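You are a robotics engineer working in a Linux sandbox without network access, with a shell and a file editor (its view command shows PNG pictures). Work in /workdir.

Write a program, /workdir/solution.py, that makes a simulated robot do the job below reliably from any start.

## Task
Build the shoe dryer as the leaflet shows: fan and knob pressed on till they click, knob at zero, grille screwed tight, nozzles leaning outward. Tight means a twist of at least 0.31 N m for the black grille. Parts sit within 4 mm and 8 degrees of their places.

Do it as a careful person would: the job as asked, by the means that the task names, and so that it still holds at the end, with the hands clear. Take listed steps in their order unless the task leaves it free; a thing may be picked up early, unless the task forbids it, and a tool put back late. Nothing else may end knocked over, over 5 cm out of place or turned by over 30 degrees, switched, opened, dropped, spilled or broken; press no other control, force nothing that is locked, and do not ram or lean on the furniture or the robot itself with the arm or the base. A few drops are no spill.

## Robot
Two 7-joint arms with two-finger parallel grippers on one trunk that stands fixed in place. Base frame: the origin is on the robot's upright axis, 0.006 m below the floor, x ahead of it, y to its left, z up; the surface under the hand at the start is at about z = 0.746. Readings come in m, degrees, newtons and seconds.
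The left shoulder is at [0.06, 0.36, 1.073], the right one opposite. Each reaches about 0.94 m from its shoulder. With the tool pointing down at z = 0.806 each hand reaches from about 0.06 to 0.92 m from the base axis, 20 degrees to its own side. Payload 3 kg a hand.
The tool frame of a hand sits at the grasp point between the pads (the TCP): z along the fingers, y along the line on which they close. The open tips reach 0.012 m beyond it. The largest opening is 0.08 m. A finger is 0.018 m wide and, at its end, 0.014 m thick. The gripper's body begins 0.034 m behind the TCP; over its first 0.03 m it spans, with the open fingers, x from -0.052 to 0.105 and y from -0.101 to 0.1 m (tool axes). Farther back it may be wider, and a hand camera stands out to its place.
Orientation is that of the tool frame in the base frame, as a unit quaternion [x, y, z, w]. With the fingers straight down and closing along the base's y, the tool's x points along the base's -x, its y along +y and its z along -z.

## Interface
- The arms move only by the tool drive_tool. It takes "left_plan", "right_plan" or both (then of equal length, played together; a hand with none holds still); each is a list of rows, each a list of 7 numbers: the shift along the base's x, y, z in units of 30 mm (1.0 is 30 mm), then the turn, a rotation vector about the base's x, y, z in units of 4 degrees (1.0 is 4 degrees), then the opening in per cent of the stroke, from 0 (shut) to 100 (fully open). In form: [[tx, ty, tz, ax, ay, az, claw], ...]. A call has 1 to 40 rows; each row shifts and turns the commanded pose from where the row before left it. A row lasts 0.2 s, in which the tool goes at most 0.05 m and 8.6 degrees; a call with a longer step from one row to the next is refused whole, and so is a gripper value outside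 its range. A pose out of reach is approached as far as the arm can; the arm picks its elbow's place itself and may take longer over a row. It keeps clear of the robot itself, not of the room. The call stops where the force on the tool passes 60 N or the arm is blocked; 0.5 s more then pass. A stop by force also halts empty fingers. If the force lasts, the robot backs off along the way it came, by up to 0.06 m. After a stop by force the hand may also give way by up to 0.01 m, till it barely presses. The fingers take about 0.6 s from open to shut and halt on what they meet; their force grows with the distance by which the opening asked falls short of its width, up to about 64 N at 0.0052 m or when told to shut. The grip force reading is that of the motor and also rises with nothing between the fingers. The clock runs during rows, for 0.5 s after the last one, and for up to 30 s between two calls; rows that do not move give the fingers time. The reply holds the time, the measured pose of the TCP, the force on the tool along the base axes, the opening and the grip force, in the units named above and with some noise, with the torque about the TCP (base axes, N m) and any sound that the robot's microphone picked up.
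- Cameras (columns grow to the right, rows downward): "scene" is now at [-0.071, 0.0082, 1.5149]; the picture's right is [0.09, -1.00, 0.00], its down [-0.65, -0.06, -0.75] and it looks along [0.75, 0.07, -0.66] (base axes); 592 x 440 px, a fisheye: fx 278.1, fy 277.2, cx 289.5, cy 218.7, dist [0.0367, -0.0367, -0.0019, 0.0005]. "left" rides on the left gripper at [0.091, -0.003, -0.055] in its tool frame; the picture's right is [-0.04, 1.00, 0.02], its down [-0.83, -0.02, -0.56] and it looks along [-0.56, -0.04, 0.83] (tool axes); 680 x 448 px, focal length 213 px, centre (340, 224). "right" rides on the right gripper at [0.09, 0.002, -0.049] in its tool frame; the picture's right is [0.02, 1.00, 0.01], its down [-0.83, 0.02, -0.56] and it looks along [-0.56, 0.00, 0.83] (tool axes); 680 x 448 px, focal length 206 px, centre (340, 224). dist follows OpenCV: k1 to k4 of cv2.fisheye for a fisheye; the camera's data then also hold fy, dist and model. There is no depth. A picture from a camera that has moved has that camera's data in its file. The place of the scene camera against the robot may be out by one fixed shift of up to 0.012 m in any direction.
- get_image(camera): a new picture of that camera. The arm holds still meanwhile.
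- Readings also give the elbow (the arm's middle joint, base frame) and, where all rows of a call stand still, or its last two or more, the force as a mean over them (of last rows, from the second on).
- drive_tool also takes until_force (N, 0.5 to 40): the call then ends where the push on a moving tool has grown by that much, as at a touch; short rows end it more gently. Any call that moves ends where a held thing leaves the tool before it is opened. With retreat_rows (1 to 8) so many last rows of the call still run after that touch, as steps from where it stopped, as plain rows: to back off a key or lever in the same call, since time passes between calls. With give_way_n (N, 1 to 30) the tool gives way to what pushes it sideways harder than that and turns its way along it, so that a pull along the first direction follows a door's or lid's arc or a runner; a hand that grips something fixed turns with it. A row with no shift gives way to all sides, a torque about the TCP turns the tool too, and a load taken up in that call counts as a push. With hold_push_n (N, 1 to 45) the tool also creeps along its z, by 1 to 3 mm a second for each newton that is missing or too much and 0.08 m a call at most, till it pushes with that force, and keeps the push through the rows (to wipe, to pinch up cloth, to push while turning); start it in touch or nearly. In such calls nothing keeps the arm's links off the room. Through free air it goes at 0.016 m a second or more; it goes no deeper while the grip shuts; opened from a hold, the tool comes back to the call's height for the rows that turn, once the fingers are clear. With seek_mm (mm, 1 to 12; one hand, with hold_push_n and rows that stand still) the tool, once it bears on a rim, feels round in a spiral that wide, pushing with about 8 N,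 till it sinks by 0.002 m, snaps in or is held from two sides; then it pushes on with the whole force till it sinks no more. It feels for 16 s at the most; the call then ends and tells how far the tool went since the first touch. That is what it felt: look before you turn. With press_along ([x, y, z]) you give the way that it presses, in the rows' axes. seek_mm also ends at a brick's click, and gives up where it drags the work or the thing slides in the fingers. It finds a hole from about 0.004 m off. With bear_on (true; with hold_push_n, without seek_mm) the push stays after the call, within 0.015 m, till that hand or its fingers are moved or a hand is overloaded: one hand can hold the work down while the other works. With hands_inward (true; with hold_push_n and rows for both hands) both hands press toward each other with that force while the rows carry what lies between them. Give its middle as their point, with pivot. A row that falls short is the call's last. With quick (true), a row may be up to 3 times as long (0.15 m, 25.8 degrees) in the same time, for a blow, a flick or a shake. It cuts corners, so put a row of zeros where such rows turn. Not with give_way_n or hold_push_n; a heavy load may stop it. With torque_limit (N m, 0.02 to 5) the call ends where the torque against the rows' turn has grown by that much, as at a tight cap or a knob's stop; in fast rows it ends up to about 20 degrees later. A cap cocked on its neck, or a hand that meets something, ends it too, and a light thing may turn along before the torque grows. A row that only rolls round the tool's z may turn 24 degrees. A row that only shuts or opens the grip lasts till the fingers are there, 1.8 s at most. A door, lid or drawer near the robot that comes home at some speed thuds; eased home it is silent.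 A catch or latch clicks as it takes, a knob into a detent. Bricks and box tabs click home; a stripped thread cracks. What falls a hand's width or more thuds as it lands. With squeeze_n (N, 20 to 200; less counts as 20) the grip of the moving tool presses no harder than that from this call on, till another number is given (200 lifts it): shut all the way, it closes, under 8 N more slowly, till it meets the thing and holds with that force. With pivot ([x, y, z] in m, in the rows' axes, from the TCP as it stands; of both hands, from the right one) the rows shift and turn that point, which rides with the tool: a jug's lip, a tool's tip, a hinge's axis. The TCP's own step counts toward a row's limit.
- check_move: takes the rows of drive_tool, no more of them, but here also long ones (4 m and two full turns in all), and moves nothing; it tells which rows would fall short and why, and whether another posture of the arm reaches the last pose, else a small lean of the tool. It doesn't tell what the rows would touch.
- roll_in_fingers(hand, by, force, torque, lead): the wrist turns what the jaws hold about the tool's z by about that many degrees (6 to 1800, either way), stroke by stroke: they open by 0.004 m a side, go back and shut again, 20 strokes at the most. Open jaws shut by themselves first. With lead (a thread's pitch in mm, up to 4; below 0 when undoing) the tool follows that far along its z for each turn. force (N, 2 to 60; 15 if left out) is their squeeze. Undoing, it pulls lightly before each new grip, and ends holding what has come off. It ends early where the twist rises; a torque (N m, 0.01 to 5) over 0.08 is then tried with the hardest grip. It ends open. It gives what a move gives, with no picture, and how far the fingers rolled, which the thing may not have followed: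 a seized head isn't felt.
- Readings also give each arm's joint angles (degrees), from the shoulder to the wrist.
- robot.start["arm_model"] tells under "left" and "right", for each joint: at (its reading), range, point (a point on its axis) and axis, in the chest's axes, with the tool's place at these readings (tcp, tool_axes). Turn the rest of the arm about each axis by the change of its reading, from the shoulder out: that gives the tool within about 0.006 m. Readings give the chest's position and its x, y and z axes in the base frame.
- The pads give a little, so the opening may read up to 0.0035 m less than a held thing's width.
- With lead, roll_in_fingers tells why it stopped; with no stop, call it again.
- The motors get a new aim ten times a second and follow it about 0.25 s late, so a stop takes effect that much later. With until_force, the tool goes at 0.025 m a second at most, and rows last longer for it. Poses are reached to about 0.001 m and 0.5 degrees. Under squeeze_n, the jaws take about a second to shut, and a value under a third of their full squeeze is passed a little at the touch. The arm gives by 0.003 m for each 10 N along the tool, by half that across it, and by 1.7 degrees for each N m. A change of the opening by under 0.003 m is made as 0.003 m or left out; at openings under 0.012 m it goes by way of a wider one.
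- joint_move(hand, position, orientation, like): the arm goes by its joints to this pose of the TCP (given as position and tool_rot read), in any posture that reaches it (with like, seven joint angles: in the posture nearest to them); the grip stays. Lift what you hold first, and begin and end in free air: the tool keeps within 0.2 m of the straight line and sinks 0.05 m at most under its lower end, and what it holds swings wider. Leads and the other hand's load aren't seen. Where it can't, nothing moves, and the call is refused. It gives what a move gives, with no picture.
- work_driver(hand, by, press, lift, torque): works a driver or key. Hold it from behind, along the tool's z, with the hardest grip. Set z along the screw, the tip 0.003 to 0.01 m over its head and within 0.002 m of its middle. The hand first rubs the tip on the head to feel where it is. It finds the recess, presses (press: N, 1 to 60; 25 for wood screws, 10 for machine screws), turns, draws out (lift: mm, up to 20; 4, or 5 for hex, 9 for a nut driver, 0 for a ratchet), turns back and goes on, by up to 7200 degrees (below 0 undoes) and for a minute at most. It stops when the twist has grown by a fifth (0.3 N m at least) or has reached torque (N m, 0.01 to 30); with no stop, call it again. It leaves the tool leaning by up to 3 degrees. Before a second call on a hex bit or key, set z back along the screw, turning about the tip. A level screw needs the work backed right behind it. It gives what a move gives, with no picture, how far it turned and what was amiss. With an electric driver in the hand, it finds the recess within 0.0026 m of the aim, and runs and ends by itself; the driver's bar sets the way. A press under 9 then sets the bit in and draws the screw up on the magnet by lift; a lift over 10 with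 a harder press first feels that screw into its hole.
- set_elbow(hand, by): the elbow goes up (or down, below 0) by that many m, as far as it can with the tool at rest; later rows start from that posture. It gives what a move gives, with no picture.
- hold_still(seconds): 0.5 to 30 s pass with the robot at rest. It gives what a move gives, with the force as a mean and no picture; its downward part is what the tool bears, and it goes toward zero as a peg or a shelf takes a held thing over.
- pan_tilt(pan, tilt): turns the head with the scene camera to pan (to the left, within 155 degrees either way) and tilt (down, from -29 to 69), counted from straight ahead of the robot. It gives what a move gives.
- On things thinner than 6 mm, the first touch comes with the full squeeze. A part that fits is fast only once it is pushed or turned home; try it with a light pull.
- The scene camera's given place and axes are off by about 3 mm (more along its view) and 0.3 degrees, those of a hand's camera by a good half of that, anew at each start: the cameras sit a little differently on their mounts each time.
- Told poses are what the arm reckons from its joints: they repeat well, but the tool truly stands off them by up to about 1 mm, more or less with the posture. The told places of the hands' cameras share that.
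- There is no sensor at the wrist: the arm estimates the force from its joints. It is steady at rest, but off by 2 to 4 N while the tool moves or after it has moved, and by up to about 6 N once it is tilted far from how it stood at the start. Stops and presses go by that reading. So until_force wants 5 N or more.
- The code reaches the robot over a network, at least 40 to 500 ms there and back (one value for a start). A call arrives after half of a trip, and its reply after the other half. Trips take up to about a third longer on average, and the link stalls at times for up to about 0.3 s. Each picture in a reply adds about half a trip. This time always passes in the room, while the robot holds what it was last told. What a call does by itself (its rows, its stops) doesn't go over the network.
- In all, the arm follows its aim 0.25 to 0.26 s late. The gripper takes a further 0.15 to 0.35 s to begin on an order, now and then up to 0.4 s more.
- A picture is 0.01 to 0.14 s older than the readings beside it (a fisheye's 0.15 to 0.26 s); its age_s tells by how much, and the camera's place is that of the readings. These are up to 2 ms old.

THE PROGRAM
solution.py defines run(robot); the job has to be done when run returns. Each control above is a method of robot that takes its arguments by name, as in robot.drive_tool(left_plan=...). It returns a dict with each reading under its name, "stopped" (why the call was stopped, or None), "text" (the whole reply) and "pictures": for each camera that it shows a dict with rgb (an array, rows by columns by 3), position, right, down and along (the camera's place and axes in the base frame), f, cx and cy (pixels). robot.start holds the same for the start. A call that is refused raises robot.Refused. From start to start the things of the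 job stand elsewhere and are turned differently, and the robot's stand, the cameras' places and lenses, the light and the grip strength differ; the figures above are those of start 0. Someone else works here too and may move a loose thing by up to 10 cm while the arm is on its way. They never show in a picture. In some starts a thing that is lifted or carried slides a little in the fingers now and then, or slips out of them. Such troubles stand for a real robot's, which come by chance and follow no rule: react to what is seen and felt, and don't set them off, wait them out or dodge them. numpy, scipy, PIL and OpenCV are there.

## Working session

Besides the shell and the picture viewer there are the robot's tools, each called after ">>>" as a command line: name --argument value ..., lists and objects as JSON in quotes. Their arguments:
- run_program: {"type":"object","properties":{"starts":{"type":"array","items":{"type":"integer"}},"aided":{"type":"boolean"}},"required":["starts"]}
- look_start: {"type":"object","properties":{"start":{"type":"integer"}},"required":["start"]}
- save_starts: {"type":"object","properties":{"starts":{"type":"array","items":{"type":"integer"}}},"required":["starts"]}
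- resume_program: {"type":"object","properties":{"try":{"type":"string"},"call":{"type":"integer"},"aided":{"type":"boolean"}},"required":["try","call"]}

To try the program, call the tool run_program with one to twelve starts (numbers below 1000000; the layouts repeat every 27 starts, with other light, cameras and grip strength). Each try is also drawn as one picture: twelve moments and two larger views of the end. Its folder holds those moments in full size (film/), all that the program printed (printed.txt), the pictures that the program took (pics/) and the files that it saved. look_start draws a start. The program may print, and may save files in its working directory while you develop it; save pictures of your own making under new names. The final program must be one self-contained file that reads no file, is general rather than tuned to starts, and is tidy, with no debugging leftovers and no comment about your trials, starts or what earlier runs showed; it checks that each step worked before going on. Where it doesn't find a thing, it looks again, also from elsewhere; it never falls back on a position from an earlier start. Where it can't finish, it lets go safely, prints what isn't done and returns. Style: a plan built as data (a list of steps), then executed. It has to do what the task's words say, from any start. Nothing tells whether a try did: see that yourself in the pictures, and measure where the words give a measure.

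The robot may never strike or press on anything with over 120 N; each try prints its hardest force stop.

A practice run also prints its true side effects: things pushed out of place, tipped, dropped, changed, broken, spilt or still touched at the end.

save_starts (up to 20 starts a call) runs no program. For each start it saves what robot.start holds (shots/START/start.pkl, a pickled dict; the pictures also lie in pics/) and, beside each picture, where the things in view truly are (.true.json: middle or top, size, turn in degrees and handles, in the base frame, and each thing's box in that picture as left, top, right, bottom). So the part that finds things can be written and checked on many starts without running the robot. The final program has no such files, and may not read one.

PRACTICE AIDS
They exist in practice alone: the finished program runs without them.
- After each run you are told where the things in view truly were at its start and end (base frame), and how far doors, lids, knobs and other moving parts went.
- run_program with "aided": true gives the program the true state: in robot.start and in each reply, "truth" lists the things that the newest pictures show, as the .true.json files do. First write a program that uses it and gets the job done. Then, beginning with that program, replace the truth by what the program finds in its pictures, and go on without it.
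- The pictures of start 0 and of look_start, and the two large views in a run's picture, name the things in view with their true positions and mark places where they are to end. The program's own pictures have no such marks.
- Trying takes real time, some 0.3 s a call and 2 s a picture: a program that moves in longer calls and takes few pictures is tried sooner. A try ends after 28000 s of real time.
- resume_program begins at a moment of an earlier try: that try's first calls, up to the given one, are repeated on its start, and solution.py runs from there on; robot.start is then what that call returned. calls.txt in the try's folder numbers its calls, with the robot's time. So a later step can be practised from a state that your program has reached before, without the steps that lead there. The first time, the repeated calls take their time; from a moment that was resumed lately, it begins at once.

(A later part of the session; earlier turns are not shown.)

```bash
cd /workdir; sed -n 1,400p src/p4.py
```

```text
# ----------------------------------------------------------------------------------------------------- the robot

LEANT = "the arm touched something"


class Rig:
    """The robot's controls in terms of poses."""

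    def __init__(self, robot):
        self.robot, self.reading = robot, robot.start
        self.mounts = {hand: np.eye(4) for hand in HANDS}
        self.asked = {hand: self.opening(hand) for hand in HANDS}
        self.aim = {hand: self.pose(hand) for hand in HANDS}  # the commanded pose, which the measured one wavers about
        self.idle = {hand: np.zeros(3) for hand in HANDS}     # what the force reads without a touch
        self.clicked = False

    def call(self, control, **arguments):
        try:
            reply = getattr(self.robot, control)(**arguments)
        except self.robot.Refused as refusal:
            raise Setback(f"{control} was refused: {refusal}") from refusal
        self.reading = {**self.reading, **reply}
        heard = reply["text"].partition("heard:")[2].partition("\n")[0]
        self.clicked |= "snap" in heard or "click" in heard
        return reply

    def pose(self, hand):
        return tool_pose(self.reading, hand)

    def opening(self, hand):
        return self.reading[hand + "_gripper_width"] * 1000

    def force(self, hand):
        return np.array(self.reading[hand + "_contact_force"])

    def look(self, hand):
        return View(hand, self.call("get_image", camera=hand)["pictures"][hand], self.reading, self.mounts)

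    def play(self, hand, changes, **options):
        """Drives the tool by rows of shifts and turns. Returns why it was stopped or fell short, if it did."""
        claw = float(min(100, self.asked[hand] / 0.8))
        rows = [[*map(float, change / np.repeat((30, 4), 3)), claw] for change in changes]
        for first in range(0, len(rows), 40):
            reply = self.call("drive_tool", **{hand + "_plan": rows[first:first + 40]}, **options)
            lag = way(self.pose(hand), reduce(nudged, changes[first:first + 40], self.aim[hand]))
            self.aim[hand] = nudged(self.pose(hand), 0.75 * lag * (not reply["stopped"] and norm(lag) < 2))
            if "leant on" in reply["text"]:
                return LEANT
            if reply["stopped"] or ("out of reach" in reply["text"] and norm(lag) > 5):
                return reply["stopped"] or "out of reach"
        return None

    def drive(self, hand, *poses, pace=40, **options):
        """Drives the tool through the poses at so many mm a row."""
        poses = np.array([self.aim[hand], *poses])
        legs = way(poses[:-1], poses[1:])
        times = np.cumsum([0, *np.maximum(norm(legs[:, :3], axis=1) / pace, norm(legs[:, 3:], axis=1) / 8) + 1e-6])
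        at = np.interp(np.linspace(0, times[-1], int(times[-1]) + 2), times, np.arange(len(poses)))
        leg = np.minimum(at.astype(int), len(legs) - 1)
        stops = nudged(poses[leg], legs[leg] * (at - leg)[:, None])
        return self.play(hand, way(stops[:-1], stops[1:]), **options)

    def reach(self, hand, pose, pace=20, within=1.1):
        """Goes straight to a pose through free air, and makes up for what the arm falls short of it."""
        for _ in range(3):
            miss = way(self.pose(hand), pose)
            if norm(miss * np.repeat((1, 1.5), 3)) < within:
                return
            stopped = self.drive(hand, pose, pace=pace)
            if stopped == LEANT or stopped and norm(way(self.pose(hand), pose)) > 4 + within:
                raise Setback(f"the {hand} arm stopped: {stopped}")

    def lower(self, hand, pose, force=6):
        """Goes down to a pose till the tool touches something. Returns how far above the pose it stands."""
        self.idle[hand] = self.force(hand)
        if self.drive(hand, pose, pace=5, until_force=force) == LEANT:
            raise Setback(LEANT)
        return self.pose(hand)[2, 3] - pose[2, 3]

    def weigh(self, hand):
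        """The mean force on the tool at rest."""
        self.call("hold_still", seconds=1)
        return self.force(hand)

    def push(self, hand, force, rows=3, **options):
        force = float(force + self.idle[hand][2])
        return self.play(hand, np.zeros((rows, 6)), hold_push_n=force, press_along=[0, 0, -1], **options)

    def twist(self, hand, by):
        """Turns clockwise under a push. Returns whether the torque ended the turn."""
        rows = np.tile((0, 0, 0, 0, 0, -1.6), (int(by / 1.6) + 1, 1))
        return "torque" in (self.play(hand, rows, hold_push_n=20, torque_limit=0.55) or "")

    def bear(self, hand, force):
        """Goes from a touch to a push of so many newtons straight down, or back to a touch."""
        for _ in range(6):
            excess = self.force(hand) - self.idle[hand] - (0, 0, force)
            if norm(excess) < 3 or (not force and excess[2] < 2):
                return
            self.play(hand, [np.append(np.clip(excess * (0.08, 0.08, 0.26), -5, 12), (0, 0, 0))])

    def grip(self, hand, opening):
        self.asked[hand] = opening
        self.play(hand, np.zeros((1, 6)))

    def raise_elbow(self, hand):
        """Swings the elbow back up if it has strayed to a side."""
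        top = links(hand, posture(hand, self.pose(hand))[0])[0][:3, 3]
        stray = top - np.multiply(self.reading[hand + "_elbow"], 1000)
        if norm(stray) > 70 and stray[2] > 10:
            self.call("set_elbow", hand=hand, by=float(stray[2] / 1000))

    def straighten(self, hand, pose):
        """Goes by the joints to a pose close by, with the elbow right on top."""
        self.call("joint_move", hand=hand, position=(pose[:3, 3] / 1000).tolist(),
                  orientation=Rotation.from_matrix(pose[:3, :3]).as_quat().tolist(),
                  like=np.insert(posture(hand, pose)[0], 2, 0).tolist())
        self.aim[hand] = self.pose(hand)

    def travel(self, hand, goal, terrain, load=(), within=2):
        """Goes up, over the terrain and down to the goal. load: points of what the hand holds, in the tool frame."""
        points = np.concatenate([finger_points(self.opening(hand)), finger_points(self.asked[hand]), BODY_POINTS, *load])
        path = terrain.path(hand, self.pose(hand), goal, points)
        if terrain.headroom(moved(self.pose(hand), points), 24) < 10:
            self.drive(hand, path[0], pace=25)
        for stretch in np.array_split(path, len(path) // 14 + 1):
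            stopped = self.drive(hand, *stretch)
            self.raise_elbow(hand)
            if stopped and norm(way(self.pose(hand), stretch[-1])) > 15:
                raise Setback(f"the {hand} arm stopped: {stopped}")
        self.reach(hand, within_reach(hand, goal), pace=30, within=within)


# -------------------------------------------------------------------------------------------- what is on the table

BOARD = 8    # the thickness of the boards that most parts stand on
SURE = 0.33  # the likeness from which a thing counts as seen
# Where a hand looks at first: from the base ahead and to its own side, the tool's turn and tilt, and its distance.
SURVEY = ((0, 30, 70, 15, 230), (-20, 0, -20, -25, 230), (0, 60, -125, 0, 220),
          (20, 330, -85, 12, 290), (20, 330, 0, 15, 290), (40, 330, 60, 0, 280))


class Scene:
    """Finds the base, the leaflet and the parts, and keeps track of them."""

    def __init__(self, rig):
        self.rig, self.base, self.leaflet = rig, None, None
        self.table = 741.0
        self.home = np.eye(4)  # under the base as it was found, with x along that of its axes which leads ahead
        self.shapes, self.loose, self.seated = {}, [], {}
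        self.bumps = []  # where the fingers have met something that was not seen

    def things(self, *without):
        return [t for t in (self.base, self.leaflet, *self.loose, *self.seated.values()) if t and t not in without]

    def terrain(self, *without, plus=(), level=None):
        return Terrain([*self.things(*without), *plus], level or self.table, self.bumps, self.home)

    def seat(self, step, about=0):
        return self.base.pose @ shift(*np.multiply(step.seat, self.base.shape.scale)) @ turn(z=about)

    def free_places(self, parts, aside):
        """Poses in which such parts rest on the bare table in front of the base, about so far to either side."""
        shape, rests = parts[0].shape, []
        for pose in [*turn(*np.transpose(shape.kind.rests[:3] + (OVERTURNED,) * shape.kind.reversible)),
                     *(shift(*-part.pose[:3, 3]) @ part.pose for part in map(levelled, parts))]:
            rests += [pose] * all(angle(pose[2], rest[2]) > 15 for rest in rests)
        turned = (turn(z=np.arange(0, 360, 30))[:, None] @ rests).reshape(-1, 4, 4) @ shift(*-shape.middle)
        turned = shift(z=self.table - moved(turned, shape.corners)[..., 2].min(1)) @ turned
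        spots = lattice(range(-300, -200, 30), range(-180, 181, 30), 0)
        cost = abs(abs(spots[:, 1]) - aside) + 3 * np.maximum(abs(spots[:, 1]) + spots[:, 0] + 120, 0)
        spots = moved(self.home, spots) * (1, 1, 0)
        taken = np.concatenate([moved(t.pose, t.shape.skin[:500]) for t in self.things()] + self.bumps) * (1, 1, 0)
        cost += 600 * ramp(cKDTree(taken).query(spots)[0], 140, 30) ** 2 + 0.2 * abs(spots[:, 1])
        return (shift(*spots[np.argsort(cost)[:2]].T)[:, None] @ turned).reshape(-1, 4, 4)

    def missing(self):
        wanted = [step.kind for step in PLAN if step.name not in self.seated]
        return [kind for kind in KINDS for _ in range(wanted.count(kind) - sum(t.shape.name == kind for t in self.loose))]

    def fly(self, hand, pose):
        """Takes an empty hand to a pose, high enough for things that have not been found."""
        self.rig.travel(hand, pose, self.terrain(level=self.table + 150), within=15)

    def park(self, hand):
        pose = parked(hand, self.home)
        if norm(way(self.rig.pose(hand), pose)) > 30:
            self.fly(hand, pose @ turn(z=posture(hand, self.rig.pose(hand))[0][5] - posture(hand, pose)[0][5]))
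            self.rig.straighten(hand, pose)

    def look_at(self, hand, x, y, about, tilt, distance):
        """A picture of a spot on the table from as near to the given viewpoint as the hand can get."""
        self.park(OTHER[hand])
        pose = shift(x, y, self.table) @ turn(z=about) @ turn(y=180 - tilt) @ shift(z=-distance)
        inward = (shoulder(hand) - pose[:3, 3]) * (1, 1, 0)
        steps = lattice(np.linspace(-0.6, 0.6, 61), range(0, 200, 20))
        poses = shift(*(steps[:, :1] * inward + steps[:, 1:] * (0, 0, 1)).T) @ pose
        (joints, strain), terrain = posture(hand, poses), self.terrain()
        points = moved(poses, np.concatenate([finger_points(80), BODY_POINTS]))
        free = (terrain.headroom(points, 24) > 30) & terrain.has_room(hand, joints) & (poses[:, 0, 3] > 340)
        self.rig.asked[hand] = 80
        self.fly(hand, poses[np.argmin(np.where(free, strain + abs(steps) @ (15, 0.02), np.inf))])
        return self.rig.look(hand)

    def plausible(self, thing):
        """Whether a part can lie there: on the table or on the base, and not in the leaflet's stand."""
        if thing.shape.name in ("base", "leaflet"):
            return True

        def within(pose, middle, reach):
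            return (abs(moved(inv(pose), thing.middle)[0, :2] - middle) < reach).all()

        high = thing.foot > self.table + 30
        return (within(self.home, (-35, 0), (415, 650)) and within(self.base.pose, 0, 130 if high else 95) == high
                and not (self.leaflet and within(self.leaflet.pose, (210, 0), (200, 225))))

    def search(self, shape, views, area, levels, spread=(3, 3, 3, 4, 4, 10), anyhow=False):
        """The thing of this shape, not yet known, that the views show best; None if they show none."""
        known, found = self.things(), [(0, None)]
        for tumbled in [False] * 3 + [True] * 2 * anyhow:
            if max(score for score, _ in found) < 1.6 * SURE:
                guesses = list(filter(self.plausible, sightings(shape, views, known, area, levels, tumbled)))
                fits = [recognise(guess, views, known, spread) for guess in guesses[:4]]
                found += [(score, thing) for score, thing in fits if self.plausible(thing)]
        score, thing = max(found, key=lambda pair: pair[0])
        return thing if score > SURE * (0.7 if shape.name in ("grille", "base") else 1) else None

    def overview(self):
        """Finds the base and the leaflet roughly, from high above the near side of the table."""
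        for hand in HANDS:
            self.rig.drive(hand, shift(z=max(0, 1100 - self.rig.pose(hand)[2, 3])) @ self.rig.pose(hand))
        for ahead, aside in ((480, 220), (540, 300), (430, 170), (520, 180)):
            for hand in HANDS:
                self.fly(hand, shift(ahead, aside * SIDE[hand], 1130) @ turn(y=168))
            views, self.base, self.leaflet = [self.rig.look(hand) for hand in HANDS], None, None
            base = self.search(Shape("base", 0.96), views, ((350, 1000), (-500, 600)), [self.table], (8, 8, 6, 0, 0, 8))
            if base:
                self.base = calibrate(base, views, [])
                self.table = self.base.pose[2, 3]
                self.leaflet = self.search(Shape("leaflet", 1), views, ((600, 1300), (-600, 900)), [self.table + 4],
                                           (20, 20, 3, 0.3, 0.3, 6))
            if self.leaflet:
                return
        if not self.base:
            raise Setback("the base is not to be seen")

    def survey(self):
        """Looks over the whole table, measures the base and the cameras, and finds the parts."""
        self.loose = []
        self.overview()
        x, y, _ = self.base.middle
        self.home = max(self.base.pose @ turn(z=(0, 90, 180, 270)), key=lambda pose: pose[0, 0])
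        views = [self.look_at(hand, x + ahead, y + aside * SIDE[hand], about * SIDE[hand], tilt, distance)
                 for hand in HANDS for ahead, aside, about, tilt, distance in SURVEY]
        self.base = calibrate(as_marked(self.base, views, [], lambda twin: 0), views, [])
        if any((likeness(self.base, [view], []) or 1) < 0.15 for view in views):
            raise Setback("the pictures do not agree on the base")
        self.shapes = {kind: Shape(kind, self.base.shape.scale) for kind in KINDS}
        self.table = self.base.pose[2, 3]
        self.find_missing(views, ((x - 350, x + 400), (y - 650, y + 650)))
        self.base = calibrate(self.base, views, self.loose)
        self.table = self.base.pose[2, 3]

    def find_missing(self, views, area, anyhow=False):
        """Adds the parts that the views show; anyhow: also those that lie askew or on the base."""
        levels = [self.table, self.table + BOARD, self.table + 60 * self.base.shape.scale][:2 + anyhow]
        for kind in self.missing():
            thing = self.search(self.shapes[kind], views, area, levels, anyhow=anyhow)
            if thing:
                self.loose.append(thing)

    def look_around(self, spot, step=None, anyhow=False):
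        """Looks at a spot from three sides and brings up to date what is known of the things around it."""
        x, y = spot[:2]
        hand = "left" if y > 0 else "right"
        first = RANDOM.uniform(-105, -65)
        views = [self.look_at(hand, x, y, (first + about) * SIDE[hand], 12, 280) for about in (0, 75, 150)]
        for thing in self.things(self.leaflet):
            least = SURE * (0.9 if thing in self.loose else 0.55)
            if norm(thing.middle[:2] - (x, y)) < 200 and not self.follow(thing, views, least=least):
                self.lose(thing, views)
        if step and step.kind in self.missing() and norm(self.seat(step)[:2, 3] - (x, y)) < 140:
            self.find_seated(step, views)
        self.find_missing(views, ((x - 250, x + 250), (y - 250, y + 250)), anyhow)

    def lose(self, thing, views):
        """Forgets a part that is gone. The base is looked for nearby."""
        if thing is self.base:
            (x, y, _), seated = thing.middle, self.seated
            self.base, self.seated = None, {}
            found = self.search(thing.shape, views, ((x - 200, x + 200), (y - 200, y + 200)), [thing.foot], (8, 8, 1, 0, 0, 8))
            self.base, self.seated = thing, seated
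            self.put(thing, (found or thing).pose)
        elif thing.shape.name not in ("fan", "filter", "grille") or "grille" not in self.seated:
            self.loose = [t for t in self.loose if t is not thing]
            self.seated = {name: t for name, t in self.seated.items() if t is not thing}

    def find_seated(self, step, views):
        """Takes the step's part as seated if the views show it in its seat."""
        guess = Thing(self.shapes[step.kind], self.seat(step, step.turns[0]))
        score, thing = recognise(guess, views, self.things(), (1, 1, 3, 1, 1, 5))
        if score > SURE and norm(thing.middle[:2] - guess.middle[:2]) < 4:
            self.seated.setdefault(step.name, thing)

    def put(self, thing, pose):
        for seated in self.seated.values() if thing is self.base else ():
            seated.pose = pose @ inv(thing.pose) @ seated.pose
        thing.pose = pose

    def follow(self, thing, views, held=(), least=0.55 * SURE):
        """Corrects the pose of a thing by a little. False where the views don't show it there."""
        others, anchor = [*self.things(thing), *held], None
        if thing is self.base:
            spread = (3, 3, 0.3, 0.01, 0.01, 2)
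        elif thing in self.loose:
            spread = (2.5, 2.5, 0.6, 0.3, 0.3, 4)
        else:
            spread, anchor = (0.4, 0.4, 2, 0.6, 0.6, 2), thing.pose @ shift(z=thing.shape.middle[2] * (1 - thing.pose[2, 2]))
        again = fit(thing, views, others, spread, anchor)
        score = likeness(again, views, others, coloured=0.5 * (thing in self.loose))
        if score is not None and score > least:
            self.put(thing, again.pose)
        return score is None or score > least


# ------------------------------------------------------------------------------------------------------- the job

class Job:
    """Carries out the steps of the plan."""

    def __init__(self, robot):
        self.rig = Rig(robot)
        self.scene = Scene(self.rig)
        self.grips, self.done = {}, set()
        self.holder = None   # the hand that holds a part
        self.held = None     # that part, with its pose in the tool frame
        self.picked = None   # the same part as it stood before
        self.concern = None  # the spot to look at after a setback
        self.aside = []      # parts that have been put out of the way
        self.unseen = []     # the kinds of part that the last search did not find
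        self.sunk = 0        # how far the thread has drawn its part down

    def run(self):
        setbacks = dict.fromkeys(PLAN, 0)
        for step in iter(self.next_step, None):
            try:
                self.prepare(step, setbacks[step])
                if step is self.next_step():
                    self.carry_out(step)
            except Setback as setback:
                print(f"{step.name}: {setback}")
                setbacks[step] += 1
                if setbacks[step] > 9:
                    return

    def next_step(self):
        self.done &= set(self.scene.seated)
        return next((step for step in PLAN if step.name not in self.done), None)

    def withdraw(self):
        for action in (self.let_go, *(lambda hand=hand: self.scene.park(hand) for hand in HANDS)):
            try:
                action()
            except Setback as setback:
                print(f"withdrawing: {setback}")

    def prepare(self, step, setbacks):
        """Frees the hands and makes sure that the parts are known."""
        scene, concern = self.scene, self.concern
        if setbacks:
            self.withdraw()
            self.let_go()
        if not scene.shapes:
            scene.survey()
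        if concern is not None:
            scene.look_around(concern, step, anyhow=setbacks > 0)
        self.concern = None
        for ahead, aside in ((0, 0), (0, -300), (0, 300), (-200, -200), (-200, 200), (150, -450), (0, 500)):
            at_hand = step.name in scene.seated or any(thing.shape.name == step.kind for thing in scene.loose)
            if at_hand and scene.missing() in ([], self.unseen):
                break
            scene.look_around(moved(scene.home, (ahead, aside, 0))[0], step, anyhow=True)
        self.unseen = scene.missing()

    def carry_out(self, step):
        for _ in range(8):
            if step.name not in self.scene.seated:
                part, moves = self.route(step)
                for move in moves:
                    getattr(self, move.action)(step, move, part)
        if step.name not in self.scene.seated:
            raise Setback("the part was set down too often")
        getattr(self, step.finish)(step, self.scene.seated[step.name])
        self.done.add(step.name)
        self.concern, self.rig.clicked = None, False
        if not self.next_step():
            self.scene.look_around(self.scene.base.middle)
```

```bash
cd /workdir; sed -n 400,810p src/p4.py
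```

```text
    # Choosing the moves

    def grips_of(self, shape):
        if shape.name not in self.grips:
            self.grips[shape.name] = Grips(shape)
        return self.grips[shape.name]

    def pick_costs(self, parts, *without):
        terrains = (self.scene.terrain(part, *without, level=min(part.foot, self.scene.table + BOARD)) for part in parts)
        return np.concatenate([self.grips_of(p.shape).costs([p.pose], t, from_above) for p, t in zip(parts, terrains)])

    def in_the_way(self, parts, further=True):
        """Yields the things that bar the most open grip on any of these parts, and then those that hem them in."""
        scene = self.scene
        near = [t for t in (*scene.loose, scene.base) if t not in parts and min(norm(t.middle - p.middle) for p in parts) < 350]
        free = self.pick_costs(parts, *near)
        bars = [np.isinf(self.pick_costs(parts, *(t for t in near if t is not thing))) for thing in near]
        best = np.argmin(free + sum(bar * (8 if t in (scene.base, *self.aside) else 4) for t, bar in zip(near, bars)))
        barring = [thing for thing, bar in zip(near, bars) if bar.flat[best] and free.flat[best] < np.inf]
        yield from barring
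        for thing in barring if further else ():
            yield from self.in_the_way([thing], further=False)

    def forethought(self, step):
        """Yields the things that have to be moved while the dryer is still low."""
        scene, to_come = self.scene, [s for s in PLAN if s.name not in self.scene.seated]
        parts = [Thing(scene.shapes[s.kind], scene.seat(s, s.turns[0])) for s in to_come]
        bare, built = scene.terrain(*scene.loose), scene.terrain(*scene.loose, plus=parts)
        if any(Router(self.grips_of(p.shape), "insert", [p.pose], bare).cost.min() > 3 for s, p in zip(to_come, parts) if s.onto):
            yield scene.base
        for part in scene.loose if parts[to_come.index(step)].top > scene.base.top + 50 else ():
            now, later = (self.grips_of(part.shape).costs([part.pose], terrain, from_above).min() for terrain in (bare, built))
            if later >= max(4, now + 1) and part not in self.aside:
                yield part
                yield from self.in_the_way([part])

    def route(self, step):
        """The thing to take next for this step and the moves to make with it."""
        scene, shape = self.scene, self.scene.shapes[step.kind]
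        parts = [thing for thing in scene.loose if thing.shape is shape]
        if not parts:
            raise Setback("the part is not to be seen")
        for found in filter(None, map(self.way_aside, self.forethought(step))):
            return found
        seats = scene.seat(step, step.turns)
        if shape.kind.reversible:
            seats = np.concatenate([seats, seats @ shape.about_middle(turn(*OVERTURNED))])
        router = Router(self.grips_of(shape), "insert", seats, scene.terrain())
        turns = Rotation.random(400, random_state=RANDOM).as_rotvec(degrees=True)
        in_air = shift(450, np.clip(scene.home[1, 3] / 2, -50, 120), scene.table + 210) @ turn(*turns.T) @ shift(*-shape.middle)
        on_table = scene.free_places(parts, 0)
        return router.route(parts, self.pick_costs(parts), on_table, in_air) or self.make_room(parts)

    def make_room(self, parts):
        for found in filter(None, map(self.way_aside, self.in_the_way(parts))):
            return found
        self.concern, self.aside, self.scene.bumps = parts[0].middle, [], []
        self.scene.loose.remove(parts[0])
        raise Setback("no hand can bring the part to its seat")

    def way_aside(self, thing):
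        """The thing and the moves that bring it to the free front of the table; None where there are none."""
        scene, grips, picks = self.scene, self.grips_of(thing.shape), self.pick_costs([thing])[0]
        if thing is scene.base:
            place = shift(*-45 * scene.home[:3, 0]) @ thing.pose
            blocked = Terrain(scene.loose, scene.table).headroom(moved(place, thing.shape.skin), 2) < 0
            total = np.where(blocked or place[0, 3] < scene.home[0, 3] - 110, np.inf, picks + grips.askew)
            h, g = np.unravel_index(total.argmin(), total.shape)
            moves = [Move("draw", HANDS[h], g, place)]
        else:
            router = Router(grips, "set_down", scene.free_places([thing], 150), scene.terrain())
            total = picks + router.cost
            h, g = np.unravel_index(total.argmin(), total.shape)
            moves = [Move("pick", HANDS[h], g, thing.pose), *router.chain[h, g]]
        if total.min() == np.inf or self.aside.count(thing) > 1:
            return None
        self.aside.append(thing)
        return thing, moves

    def best_grip(self, part):
        """The hand and the grip with which to work on a part where it is."""
        grips = self.grips_of(part.shape)
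        total = self.pick_costs([part])[0] + grips.askew + grips.poorness
        if total.min() == np.inf:
            raise Setback("no hand gets at the part")
        h, g = np.unravel_index(total.argmin(), total.shape)
        return HANDS[h], g

    # Keeping an eye on things

    @property
    def carried(self):
        return Thing(self.held.shape, self.rig.pose(self.holder) @ self.held.pose)

    def check_hold(self):
        self.concern = self.carried.middle
        if self.rig.opening(self.holder) < 5:
            self.holder = self.held = None
            raise Setback("the part has left the fingers")

    def follow_held(self, view, strained=False):
        """Measures how the part sits in the fingers. strained: it has borne a load and may well have slid."""
        self.check_hold()
        part, tool, others = self.carried, self.rig.pose(self.holder), self.scene.things()
        steady, slid = (fit(part, [view], others, spread, tool)
                        for spread in ((0.3, 0.7, 0.2, 0.3, 0.1, 0.7), (3, 0.7, 4, 1, 6, 1.5)))
        scores = [likeness(thing, [view], others, coloured=0) or SURE for thing in (steady, slid)]
        spots = [view.pixel(moved(view.inward @ thing.pose, part.shape.core)) for thing in (steady, slid)]
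        if max(scores) < 0.5 * SURE:
            raise Setback("the part does not sit in the fingers as it should")
        has_slid = scores[1] > scores[0] + 0.06 and np.percentile(norm(spots[1] - spots[0], axis=1), 80) > 3 * (not strained)
        part = slid if has_slid else steady
        try:
            self.check_marks(part, view, others)
        finally:
            self.held.pose = inv(tool) @ part.pose

    def check_marks(self, part, view, others):
        marked = as_marked(part, [view], others, lambda twin: 0.04 * (norm(way(part.pose, twin.pose)[3:]) < 15))
        if norm(way(part.pose, marked.pose)[3:]) > 15:
            part.pose, self.concern = marked.pose, None
            raise Setback(f"the {part.shape.name} is turned another way than it seemed")

    def watch(self, hand, *things):
        """Takes a picture and follows the held part and these things in it."""
        view = self.rig.look(hand)
        if self.held:
            self.follow_held(view)
        for thing in things:
            self.concern = thing.middle
            if not self.scene.follow(thing, [view], [self.carried] if self.held else []):
                raise Setback(f"the {thing.shape.name} is not where it was")
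            if thing in self.scene.loose:
                self.check_marks(thing, view, self.scene.things(thing))
        return view

    # Handling a part

    def approach(self, hand, part, grip, opening):
        """Brings the open fingers down to a grip on the part. Returns by how much they have stopped short."""
        rig, scene = self.rig, self.scene
        watched = [scene.base] * (part in scene.seated.values()) + [part]
        self.concern = part.middle
        scene.park(OTHER[hand])
        rig.asked[hand] = opening
        rise = max(part.top - (part.pose @ grip)[2, 3], 0)
        rig.travel(hand, raised(part.pose @ grip, rise + 35), scene.terrain())
        self.watch(hand, *watched)
        rig.reach(hand, within_reach(hand, raised(part.pose @ grip, rise + 18)))
        for _ in range(2):
            short = rig.lower(hand, part.pose @ grip)
            if short < 2:
                break
        self.watch(hand, *watched)
        return short

    def close_on(self, hand, width):
        self.rig.grip(hand, 0)
        if not -5.5 < self.rig.opening(hand) - width < 3:
            self.rig.grip(hand, width + Grips.SLACK)
            raise Setback("the fingers did not close on the part")

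    def take_hold(self, hand, part, g):
        rig, grips = self.rig, self.grips_of(part.shape)
        try:
            short = self.approach(hand, part, grips.poses[g], grips.openings[g])
            tips = moved(rig.pose(hand), finger_points(rig.opening(hand)))
            if short > np.clip((part.top - tips[:, 2].min()) / 2.5, 4, 8):
                self.scene.bumps.append(tips[tips[:, 2] < tips[:, 2].min() + 3])
                raise Setback("the fingers met something on the way down")
            rig.reach(hand, shift(z=short + 0.5 if short > 1.5 else 0) @ part.pose @ grips.poses[g], pace=5)
            if short < 1.5:
                rig.idle[hand] = rig.weigh(hand)
            self.close_on(hand, grips.widths[g])
        except Setback as setback:
            if LEANT in str(setback):
                self.scene.bumps.append(self.scene.terrain().lowest_of_arm(hand, rig.pose(hand)))
            self.back_out(hand, part)
            raise

    def back_out(self, hand, part):
        height = part.top + 35 - self.rig.pose(hand)[2, 3]
        if height > 3:
            self.rig.drive(hand, within_reach(hand, raised(self.rig.pose(hand), height)), pace=12)

    def lift_off(self, hand, part):
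        """Opens the fingers and lifts them off the part."""
        rig = self.rig
        rig.bear(hand, 0)
        rig.grip(hand, rig.opening(hand) + Grips.SLACK + 1)
        self.back_out(hand, part)

    def release(self):
        """Leaves the held part where it is, and returns it."""
        self.rig.bear(self.holder, 0)
        hand, part = self.holder, self.held
        part.pose = self.carried.pose
        self.holder = self.held = None
        self.lift_off(hand, part)
        return part

    def carry(self, place):
        """Takes the held part to a pose in free air."""
        try:
            self.rig.travel(self.holder, place @ inv(self.held.pose), self.scene.terrain(),
                            [moved(self.held.pose, self.held.shape.skin[:400])])
        finally:
            self.check_hold()

    def let_go(self):
        """Puts a part that is still held down on the table, in the way that takes the least tipping."""
        if not self.held:
            return
        self.check_hold()
        hand, places = self.holder, self.scene.free_places([self.picked], 0)
        tools = places @ inv(self.held.pose)
        cost = self.scene.terrain().cost(hand, shift(z=3) @ tools, np.full(len(tools), self.rig.opening(hand) + Grips.SLACK))
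        place = places[np.argmin(np.minimum(cost, 50) + 5 * tools[:, 2, 2])]
        self.carry(shift(z=30) @ place)
        self.rig.lower(hand, shift(z=-10) @ place @ inv(self.held.pose))
        self.scene.loose.append(self.release())

    # The moves

    def pick(self, step, move, part):
        rig, hand = self.rig, move.hand
        self.take_hold(hand, part, move.grip)
        self.scene.loose.remove(part)
        self.picked = Thing(part.shape, part.pose)
        on_peg = part.shape.kind.hollow and abs(part.pose[2, 2]) > 0.9 and part.foot > self.scene.table + BOARD / 2
        self.holder, self.held, part.pose = hand, part, inv(rig.pose(hand)) @ part.pose
        start = rig.pose(hand)
        if not self.lifts_alone(hand) and on_peg:
            self.work_off(hand, start)

    def lifts_alone(self, hand):
        """Lifts the held part by more than a peg's height. The weight and the wood grain tell if its board comes along."""
        rig, before = self.rig, self.watch(hand)
        rig.reach(hand, shift(z=17) @ rig.pose(hand), pace=6, within=3)
        load, stays = (rig.idle[hand] - rig.weigh(hand))[2], ground_stays(self.picked, before, self.watch(hand))
        return load < 1.7 + 5 * stays

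    def work_off(self, hand, start):
        """Rocks a part that sits tight on its peg slowly about its foot, so that the board's weight draws the peg out."""
        rig, foot, width = self.rig, shift(*self.picked.pose[:2, 3], self.picked.foot), self.rig.opening(hand)
        leans = shift(z=13) @ foot @ turn(*np.outer(self.picked.pose[:3, 0], (0, 5, -5, 0))) @ inv(foot) @ start
        for count in range(1, 21):
            rig.reach(hand, leans[0], pace=6, within=3)
            rig.drive(hand, *leans, pace=0.5)
            if rig.opening(hand) < width - 1.5:
                break
            if count % 5 == 0:
                alone = self.lifts_alone(hand)
                self.follow_held(rig.look(hand), strained=True)
                if alone and self.carried.foot > self.picked.foot + 18:
                    return
                if self.carried.foot < self.picked.foot + 23:
                    break
        self.check_hold()
        rig.drive(hand, start, pace=3, until_force=10)
        self.release()
        raise Setback("the part is not yet off its peg")

    def draw(self, step, move, base):
        """Slides the base over the table."""
        rig, hand = self.rig, move.hand
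        self.take_hold(hand, base, move.grip)
        start = rig.pose(hand)
        rig.drive(hand, move.place @ inv(base.pose) @ start, pace=5, until_force=25)
        self.scene.put(base, shift(*(rig.pose(hand) - start)[:2, 3]) @ base.pose)
        self.lift_off(hand, base)
        self.scene.look_around(base.middle)

    def set_down(self, step, move, part):
        rig, hand = self.rig, move.hand
        self.carry(shift(z=25) @ move.place)
        self.watch(hand)
        tool = move.place @ inv(self.held.pose)
        rig.reach(hand, shift(z=14) @ tool)
        rig.lower(hand, shift(z=-8) @ tool)
        self.scene.loose.append(self.release())
        part.pose = shift(z=part.foot - self.scene.table if part.foot > self.scene.table + 4 else 0) @ move.place
        self.watch(hand, part)

    def hand_over(self, step, move, part):
        rig, giver, taker, grips = self.rig, self.holder, move.hand, self.grips_of(part.shape)
        grip = grips.poses[move.grip]
        self.scene.park(taker)
        self.carry(shift(y=120 * SIDE[giver]) @ move.place)
        self.watch(giver)
        rig.asked[taker] = grips.openings[move.grip] + 6
        rig.travel(taker, move.place @ grip @ shift(z=-50), self.scene.terrain())
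        try:
            rig.reach(giver, move.place @ inv(self.held.pose))
            for back in (-25, 0):
                self.check_hold()
                seen = fit(self.carried, [rig.look(taker)], [], (1.5, 1.5, 1.5, 1, 1, 1))
                rig.reach(taker, seen.pose @ grip @ shift(z=back), pace=8)
            self.close_on(taker, grips.widths[move.grip])
            self.holder, part.pose = taker, inv(rig.pose(taker)) @ seen.pose
            rig.grip(giver, rig.opening(giver) + 16)
        finally:
            free = giver if self.holder == taker else taker
            rig.drive(free, rig.pose(free) @ shift(z=-55), pace=12)
            for hand in (giver, taker):
                rig.drive(hand, shift(y=80 * SIDE[hand]) @ rig.pose(hand))
            self.scene.park(free)
        self.watch(taker)

    def insert(self, step, move, part):
        """Lowers the part into its seat. On the rim of a firm seat it feels its way, on a wobbly one it tries close by."""
        rig, scene, hand = self.rig, self.scene, move.hand
        carriers = [scene.base] + ([scene.seated[step.onto]] if step.onto else [])
        local, depth = inv(carriers[-1].pose) @ move.place, step.depth * part.shape.scale
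        entered = max(0.62 * depth, depth - 4)
        self.carry(shift(z=max(depth + 22, scene.base.top + 12 - scene.seat(step)[2, 3])) @ move.place)
        rig.clicked = False
        for attempt in range(30 if step.onto else 5):
            self.watch(hand, *carriers)
            tool = shift(*RANDOM.normal(0, 0.8 * ramp(attempt, 1, 6), 2)) @ carriers[-1].pose @ local @ inv(self.held.pose)
            rig.reach(hand, shift(z=depth + 5) @ tool, pace=10)
            if attempt:
                if rig.lower(hand, shift(z=-7) @ tool) - 7 > entered and not step.onto:
                    rig.push(hand, 8, seek_mm=4)
                    rig.bear(hand, 0)
                self.check_hold()
                if (rig.pose(hand) - tool)[2, 3] < -5:
                    raise Setback("the part meets no seat")
                if (rig.pose(hand) - tool)[2, 3] < entered:
                    break
                rig.drive(hand, shift(z=depth + 5 - (rig.pose(hand) - tool)[2, 3]) @ rig.pose(hand), pace=5, until_force=8)
        else:
            raise Setback("the part does not go in")
        for force in (12, 20, 30):
            if (rig.pose(hand) - tool)[2, 3] > 2.2 and step.finish == "rest":
                rig.bear(hand, force)
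        height = max(0, (rig.pose(hand) - tool)[2, 3])
        scene.seated[step.name] = self.release()
        part.pose = shift(z=height) @ carriers[-1].pose @ local
        self.gauge(step, hand, part)

    # Finishing a step

    def gauge(self, step, hand, part):
        """Sees how high a part stands in its seat."""
        scene = self.scene
        view, others = self.watch(hand, scene.base), scene.things(part)
        heights = np.arange(0, step.depth, 1.5) + scene.seat(step)[2, 3] - part.foot
        part.pose = max(shift(z=heights) @ part.pose, key=lambda pose: (
            likeness(Thing(part.shape, pose), [view], others, coloured=0) or 0) - 0.001 * pose[2, 3])
        if not scene.follow(part, [view]):
            raise Setback("the part is not in its seat")

    def rest(self, step, part):
        """Makes sure that the part is right down in its seat."""
        for force in (15, 30, 45, None):
            if part.foot - self.scene.seat(step)[2, 3] < 2.5:
                return
            if force:
                hand, g = self.best_grip(part)
                self.take_hold(hand, part, g)
                self.rig.bear(hand, force)
                self.lift_off(hand, part)
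                self.gauge(step, hand, part)
        raise Setback("the part does not go right down")

    def click(self, step, part):
        """Presses on the part with shut fingers till it clicks."""
        rig, grips = self.rig, self.grips_of(part.shape)
        if rig.clicked:
            return
        hand, g = self.best_grip(part)
        tips = moved(grips.poses[g], finger_points(0.0))
        lowest = tips[tips[:, 2] < tips[:, 2].min() + 1].mean(0)
        self.approach(hand, part, shift(*2 * part.shape.middle - lowest - (0, 0, 1)) @ grips.poses[g], 0)
        for force in (15, 30, 42, 52):
            if not rig.clicked:
                rig.bear(hand, force)
        self.lift_off(hand, part)
        if not rig.clicked:
            raise Setback("there was no click")

    def screw(self, step, part):
        """Turns the part clockwise, as far as the wrist goes with each grip, till it is tight."""
        rig, grips = self.rig, self.grips_of(part.shape)
        straight = np.flatnonzero(grips.askew < 0.01)
        for _ in range(7):
            ways = [(LIMITS[hand][1, 5] - joints[5], hand, g) for hand in HANDS for g in straight
                    for joints, strain in [posture(hand, part.pose @ grips.poses[g])] if strain < np.inf]
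            if not ways:
                raise Setback("no hand gets at the part")
            room, hand, g = max(ways, key=lambda w: w[0] + 200 * np.sign(SIDE[w[1]] * (part.middle[1] + 20)))
            self.take_hold(hand, part, g)
            rig.push(hand, 20)
            start = rig.pose(hand)
            tight = rig.twist(hand, min(room, 240)) and rig.twist(hand, 14)
            self.sunk += (start - rig.pose(hand))[2, 3]
            part.pose = rig.pose(hand) @ inv(start) @ part.pose
            self.lift_off(hand, part)
            if tight and self.sunk > 1.2:
                return
        raise Setback("the thread does not take")


def run(robot):
    job = Job(robot)
    job.run()
    job.withdraw()
    left = [step.name for step in PLAN if step.name not in job.done]
    print("Not done: " + ", ".join(left) if left else "The shoe dryer is built.")
```

```bash
cd /workdir; cat src/p3.py; cat dev/lf.py dev/sv.py
```

```text
# ------------------------------------------------------------------------------------------------------ the arms

SIDE = {"left": 1, "right": -1}
OTHER = {"left": "right", "right": "left"}
DOWN = turn(y=180)
UPPER_ARM, FOREARM, WRIST = (82.5, 0, 316), (-82.5, 0, 384), (-88, 0, 207)
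# Joints 1, 2, 4, 5, 6 and 7, all counted right-handed; joint 3 stays at zero. The limits keep clear of singular postures.
LIMITS = {"left": np.array([(-95, -60, 36, -150, 15, -112), (95, 92, 165, 150, 165, 202)]),
          "right": np.array([(-95, -60, 36, -150, 15, -202), (95, 92, 165, 150, 165, 112)])}
# Boxes in the tool frame: a finger from its pad outward; the body, the camera and the wrist.
FINGER = np.array([((-9, 0, -7), (9, 14, 12)), ((-10, 3, -20), (10, 20, -7)), ((-11, 9, -34), (11, 27, -18))])
BODY = np.array([((-21, -101, -60), (21, 101, -34)), ((-31, -102, -100), (31, 102, -55)),
                 ((-52, -17, -78), (-21, 17, -35)), ((21, -10, -100), (76, 10, -48)), ((76, -22, -85), (106, 22, -39)),
                 ((-46, -46, -260), (46, 46, -100))])
PLATE = np.array([((-45, 60, -180), (45, 120, 40))])  # the forearm's inner side, in the frame of joint 5


def shoulder(hand):
    return np.array([60, 360 * SIDE[hand], 1073])


def parked(hand, home):
    """Where a hand waits while the other one works on a base that stands at home."""
    return shift(340, SIDE[hand] * (310 + max(0, SIDE[hand] * home[1, 3])), 1090) @ DOWN


def links(hand, joints):
    """The frames of the elbow, the wrist and the tool."""
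    q = np.moveaxis(joints, -1, 0)
    elbow = shift(*shoulder(hand)) @ turn(z=q[0]) @ turn(y=q[1]) @ shift(*UPPER_ARM)
    wrist = elbow @ turn(y=q[2]) @ shift(*FOREARM)
    return elbow, wrist, wrist @ turn(z=q[3]) @ turn(y=q[4]) @ shift(*WRIST) @ turn(z=q[5])


def posture(hand, poses):
    """Joint angles that bring the tool to these poses, or as near as may be, and the strain: infinite out of reach."""
    upper, fore, along = norm(UPPER_ARM), norm(FOREARM), poses[..., :3, 2]
    upper_slant, fore_slant = (np.arctan2(link[0], link[2]) for link in (UPPER_ARM, FOREARM))
    low, high = LIMITS[hand]
    flange = poses[..., :3, 3] - WRIST[2] * along - shoulder(hand)
    wrist = flange * 0.87
    for _ in range(12):
        span = norm(wrist, axis=-1)
        bend = np.arccos(np.clip((span ** 2 - upper ** 2 - fore ** 2) / (2 * upper * fore), -1, 0.99))
        swing = np.arctan2(wrist[..., 1], wrist[..., 0])
        lift = np.arccos(wrist[..., 2] / span) - np.arctan2(fore * np.sin(bend), upper + fore * np.cos(bend))
        pitch = lift + bend - fore_slant
        forearm = np.stack([np.sin(pitch) * np.cos(swing), np.sin(pitch) * np.sin(swing), np.cos(pitch)], -1)
        aside = forearm - (forearm * along).sum(-1, keepdims=True) * along
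        miss = flange + WRIST[0] * aside / (norm(aside, axis=-1, keepdims=True) + 1e-9) - wrist
        wrist = wrist + 0.8 * miss
    hinge = np.stack([-np.sin(swing), np.cos(swing), 0 * swing], -1)
    rest = np.stack([np.cross(hinge, forearm), hinge, forearm], -2) @ poses[..., :3, :3]
    joints = np.degrees(np.stack([swing, lift - upper_slant, bend + upper_slant - fore_slant,
                                  np.arctan2(rest[..., 1, 2], rest[..., 0, 2]), np.arccos(np.clip(rest[..., 2, 2], -1, 1)),
                                  np.arctan2(rest[..., 2, 1], -rest[..., 2, 0])], -1))
    middle = (low + high) / 2
    joints = (joints - middle + 180) % 360 - 180 + middle
    room = np.minimum(joints - low, high - joints)
    strain = (ramp(room, 25, 0) ** 2).sum(-1) + 0.002 * abs(joints[..., 5]) + 0.003 * abs(joints[..., 3])
    return joints, np.where((room.min(-1) > 0) & (norm(miss, axis=-1) < 1), strain, np.inf)


def box_points(boxes, spacing):
    points = []
    for low, high in boxes:
        grid = lattice(*(np.linspace(a, b, int(np.ceil((b - a) / spacing)) + 1) for a, b in zip(low, high)))
        points.append(grid[((grid == low) | (grid == high)).sum(1) > 1])
    return np.concatenate(points)


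FINGER_POINTS, BODY_POINTS, PLATE_POINTS = box_points(FINGER, 10), box_points(BODY, 22), box_points(PLATE, 45)


def finger_points(opening):
    one = FINGER_POINTS + np.multiply.outer(opening, (0, 0.5, 0))[..., None, :]
    return np.concatenate([one, one * (1, -1, 1)], -2)


def plate_points(hand, joints):
    return moved(links(hand, joints)[1] @ turn(z=joints[..., 3]), PLATE_POINTS * (1, -SIDE[hand], 1))


def raised(tool, height):
    """The tool so much higher, by the way that leaves alone what is between its open pads."""
    up = (0, 0, 1) - tool[..., :3, 1] * tool[..., 2:3, 1]
    return shift(*(height * up / np.maximum(up[..., 2:], 0.5)).T) @ tool


def gaps_to_gripper(points, opening):
    """How near points in the tool frame come to the fingers and to the rest of the gripper."""
    def gap(boxes, spots):
        return np.min([np.maximum(low - spots, spots - high).max(-1).min(-1) for low, high in boxes], 0)

    folded = points.copy()
    folded[..., 1] = abs(points[..., 1]) - opening / 2
    return gap(FINGER, folded), gap(BODY, points)


class Terrain:
    """The height of the table and of the things on it, as maps widened by several margins."""
    CORNER, CELL, SIZE = np.array([0, -900]), 2, (700, 1000)

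    def __init__(self, things, table, bumps=(), home=np.eye(4)):
        self.home = home
        heights = np.full(self.SIZE, table, np.float32)
        for points in [*(moved(thing.pose, thing.shape.skin) for thing in things), *bumps]:
            np.maximum.at(heights, self.cells(points), points[:, 2])
        self.maps = {margin: cv2.dilate(heights, cv2.getStructuringElement(cv2.MORPH_ELLIPSE, (margin + 1,) * 2))
                     for margin in (2, 6, 12, 24)}
        self.maps[60] = cv2.dilate(self.maps[24], np.ones((31, 31)))

    def cells(self, points):
        return tuple(np.clip(((points[..., k] - self.CORNER[k]) / self.CELL).astype(int), 0, self.SIZE[k] - 1) for k in (0, 1))

    def headroom(self, points, margin):
        return (points[..., 2] - self.maps[margin][self.cells(points)]).min(-1)

    def arm_headroom(self, hand, joints):
        axis = moved(links(hand, joints)[1], -np.linspace(0, FOREARM, 9))
        return np.minimum(self.headroom(axis, 60) - 65, self.headroom(plate_points(hand, joints), 24))

    def lowest_of_arm(self, hand, pose):
        """Where the forearm has most likely touched something, with the tool at this pose."""
        points = plate_points(hand, posture(hand, pose)[0])[:, None]
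        return points[self.headroom(points, 60).argmin()] + (0, 0, 20)

    def has_room(self, hand, joints):
        """Whether the wrist keeps off the other hand and within the table's width, beyond which the room is not known."""
        _, wrist, tool = links(hand, joints)
        points = np.stack([link[..., :3, 3] for link in (wrist, tool @ shift(z=-WRIST[2]))], -2)
        apart = norm(points - parked(OTHER[hand], self.home)[:3, 3] - (0, 0, 70), axis=-1)
        return ((abs(moved(inv(self.home), points)[..., 1]) < 640) & (apart > 200)).all(-1)

    def cost(self, hand, poses, openings):
        """How awkward it is for the hand to stand at these poses with open fingers; infinite where it can't."""
        joints, cost = posture(hand, poses)
        for some in np.array_split(np.flatnonzero(cost < np.inf), len(poses) // 2000 + 1):
            if len(some):
                fingers, body = (np.hstack([moved(poses[some], points), moved(raised(poses[some], 25), points[..., ::3, :])])
                                 for points in (finger_points(openings[some]), BODY_POINTS))
                arm = self.arm_headroom(hand, joints[some])
                free = ((self.headroom(fingers, 2) > 0.5) & (self.headroom(body, 6) > 3) & (arm > 0)
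                        & self.has_room(hand, joints[some]))
                tight = (1.5 * ramp(self.headroom(fingers, 6), 2, 0) + 0.5 * ramp(self.headroom(fingers, 12), 2, 0)
                         + ramp(self.headroom(body, 12), 12, 3) + 0.5 * ramp(self.headroom(body, 24), 15, 3)
                         + 2 * ramp(arm, 20, 0))
                cost[some] += np.where(free, tight + 3 * abs(poses[some, 2, 1]), np.inf)
        return cost

    def path(self, hand, start, goal, points):
        """Tool poses along which the joints go evenly, lifted to carry the points of the tool frame over everything."""
        first, last = posture(hand, np.array([start, goal]))[0]
        joints = np.linspace(first, last, int(max(abs(last - first) / (2, 2, 2, 5, 5, 8))) + 2)
        poses = links(hand, joints)[2]
        poses[0], poses[-1] = start, goal
        height = poses[:, 2, 3]
        lack = np.maximum(25 - self.headroom(moved(poses, points), 24), 10 - self.arm_headroom(hand, joints))
        needed = cv2.dilate(height + np.maximum(lack, 0), np.ones((3, 1)))[:, 0]
        needed = np.minimum(np.maximum.accumulate(needed), np.maximum.accumulate(needed[::-1])[::-1])
        return within_reach(hand, shift(z=needed - height) @ poses)


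def within_reach(hand, poses):
    """The poses, drawn in toward the shoulder where the arm is too short."""
    return links(hand, posture(hand, poses)[0])[2]


# ---------------------------------------------------------------------------------------------- grips and routes

class Grips:
    """All the ways to hold a shape: the tool's pose in the shape's frame, the width held and how poor a hold it is."""
    SLACK = 9

    def __init__(self, shape):
        found = []
        for place, width, beyond, turns, poorness in shape.kind.holds:
            for vector, tilt in product(turns, range(-170, 190, 10 if len(turns) > 2 else 5)):
                pose = shift(*np.multiply(place, shape.scale)) @ turn(*vector) @ turn(y=180 + tilt) @ shift(z=beyond - 12)
                fingers, body = gaps_to_gripper(moved(inv(pose), shape.skin[:1500]), width * shape.scale + 3)
                if fingers > -1 and body > 3:
                    lean = angle(pose[:3, 2], DOWN[:3, 2])
                    found.append((pose, width * shape.scale, poorness, (lean / 40) ** 2 + lean / 20 + max(0, pose[2, 0])))
        self.poses, self.widths, self.poorness, self.askew = map(np.array, zip(*found))
        self.openings = self.widths + self.SLACK
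        self.shape, self.clashes = shape, {}

    def costs(self, places, terrain, allowed):
        """The cost of each grip for each hand with the shape at each of these poses, where allowed(hand, tools)."""
        tools = np.asarray(places)[:, None] @ self.poses
        costs = np.full((len(places), 2, len(self.poses)), np.inf)
        for k, hand in enumerate(HANDS):
            place, grip = np.nonzero(allowed(hand, tools))
            costs[place, k, grip] = terrain.cost(hand, tools[place, grip], self.openings[grip])
        return costs

    def clash(self, taken):
        """For each grip, how much it is in the way of the other hand at the grip taken."""
        if taken not in self.clashes:
            others = inv(self.poses[taken]) @ self.poses
            tips, knuckles = gaps_to_gripper(moved(others, finger_points(self.openings)), self.openings[taken])
            bodies = np.min([knuckles, *gaps_to_gripper(moved(others, BODY_POINTS), self.openings[taken])], 0)
            self.clashes[taken] = np.where((tips > 6) & (bodies > 15), ramp(tips, 20, 6) + 2 * ramp(bodies, 45, 15), np.inf)
        return self.clashes[taken]


def from_above(hand, tools):
    return (tools[..., 2, 2] < -0.25) & (abs(tools[..., 2, 1]) < 0.7)


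def from_own_side(hand, tools):
    return (SIDE[hand] * tools[..., 1, 2] < -0.35) & (tools[..., 2, 2] < 0.1) & (tools[..., 0, 2] > -0.3)


@dataclass(frozen=True)
class Move:
    action: str        # pick, set_down, hand_over, insert or draw
    hand: str
    grip: int
    place: np.ndarray  # the part's pose


class Router:
    """Works back from a part's seats to the cheapest chain of moves that brings a loose part there."""

    def __init__(self, grips, action, seats, terrain):
        self.grips, self.terrain = grips, terrain
        costs = grips.costs(seats, terrain, from_above) + grips.askew + grips.poorness
        self.cost = costs.min(0)
        self.chain = {(h, g): [Move(action, HANDS[h], g, seats[s])] for (h, g), s in np.ndenumerate(costs.argmin(0))}

    def by_table(self, places, costs):
        """Yields the cost and the chain for each grip from which the part can be set down and picked anew."""
        onward = (costs + self.cost).reshape(len(places), -1).min(1)
        total = costs + onward[:, None, None] + 0.3 * self.grips.askew + 4
        for (h, g), p in np.ndenumerate(total.argmin(0)):
            yield h, g, total[p, h, g], [Move("set_down", HANDS[h], g, places[p])]

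    def by_air(self, places, costs):
        """Yields the cost and the chain for each grip from which the other hand can take the part."""
        for taker, hand in enumerate(HANDS):
            onward = costs[:, taker] + self.cost[taker]
            for taken in np.argsort(onward.min(0))[:40]:
                total = costs[:, 1 - taker] + onward[:, taken, None] + self.grips.clash(taken) + 5
                for g in np.flatnonzero(total.min(0) < np.inf):
                    p = total[:, g].argmin()
                    yield 1 - taker, g, total[p, g], [Move("hand_over", hand, taken, places[p]), *self.chain[taker, taken]]

    def extend(self, table, air):
        """Allows one more change of grip, at the given places and costs on the table and in the air."""
        for h, g, cost, chain in [*self.by_table(*table), *self.by_air(*air)]:
            if cost + self.grips.poorness[g] < self.cost[h, g]:
                self.cost[h, g], self.chain[h, g] = cost + self.grips.poorness[g], chain

    def route(self, parts, picks, on_table, in_air):
        """The part to take, of those with the costs picks, and its moves; None where there is no way."""
        stations = None
        for limit in (6, 14, np.inf):
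            total = picks + self.cost
            if total.min() < limit:
                p, h, g = np.unravel_index(total.argmin(), total.shape)
                return parts[p], [Move("pick", HANDS[h], g, parts[p].pose), *self.chain[h, g]]
            stations = stations or [(places, self.grips.costs(places, self.terrain, allowed))
                                    for places, allowed in ((on_table, from_above), (in_air, from_own_side))]
            self.extend(*stations)
        return None
from sv import *
ims=[]
for x in sys.argv[1:]:
    sc,vs=load(x); print(x,sc.table,sc.leaflet.pose[:3,3],way(sc.home,sc.leaflet.pose),likeness(sc.leaflet,vs,[sc.base]))
    for k in (0,4,5): ims.append(cv2.resize(draw(vs[k],[sc.leaflet],z=3),None,fx=.22,fy=.22,interpolation=cv2.INTER_AREA))
sheet(ims,3,'a')
"""sv.py RUN_S... : replays the survey's search for parts"""
from rp import *
from rp import _H,_tn,_err
import re
def load(x):
    ns=[int(l.split()[0]) for l in open(rundir(x)+'/log.txt') if 'survey/look_at/look' in l][-12:]
    first=min(k for k in (int(f.split('snap')[1][:-4]) for f in glob.glob(rundir(x)+'/snap*.pkl')) if k>=ns[-1])
    j=snap(x,first); R=records(x,ns[-1]); vs=[view(R,n,j) for n in ns]; sc=j.scene; sc.loose=[]; sc.seated={}
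    T={}
    for v in vs:
        for t in v.truth or []: T[t['name'],tuple(np.round(t['centre'],2))]=t
    _H.truth=list(T.values()); sc.base=calibrate(Thing(sc.base.shape,max(sc.home@turn(z=(0,90,180,270)),key=lambda p:p[:3,0]@sc.base.pose[:3,0])),vs,[])
    sc.shapes={k:Shape(k,sc.base.shape.scale) for k in KINDS}
    return sc,vs
def off(t):
    c=[x for x in _H.truth if _tn(t.shape.name) in x['name']]
    return min([norm(np.array(x['centre'])*1000-t.middle) for x in c]+[999])
def go(x):
    sc,vs=load(x); X,Y,_=sc.base.middle; o=x
    for rep in range(int(os.environ.get('N',2))):
        sc.loose=[]; t0=time.time(); sc.find_missing(vs,((X-350,X+400),(Y-650,Y+650)))
        o+=' | %.0fs'%(time.time()-t0)+''.join(' MISS '+m for m in sc.missing())
        for t in sc.loose:
            s=likeness(t,vs,sc.things(t))
            if off(t)>4: o+=' BAD %s %.0f %s'%(t.shape.name,off(t),s and round(s,2))
    return o
if __name__=='__main__':
    from multiprocessing import Pool
    for r in Pool(2).imap(go,sys.argv[1:]): print(r,flush=True)
```

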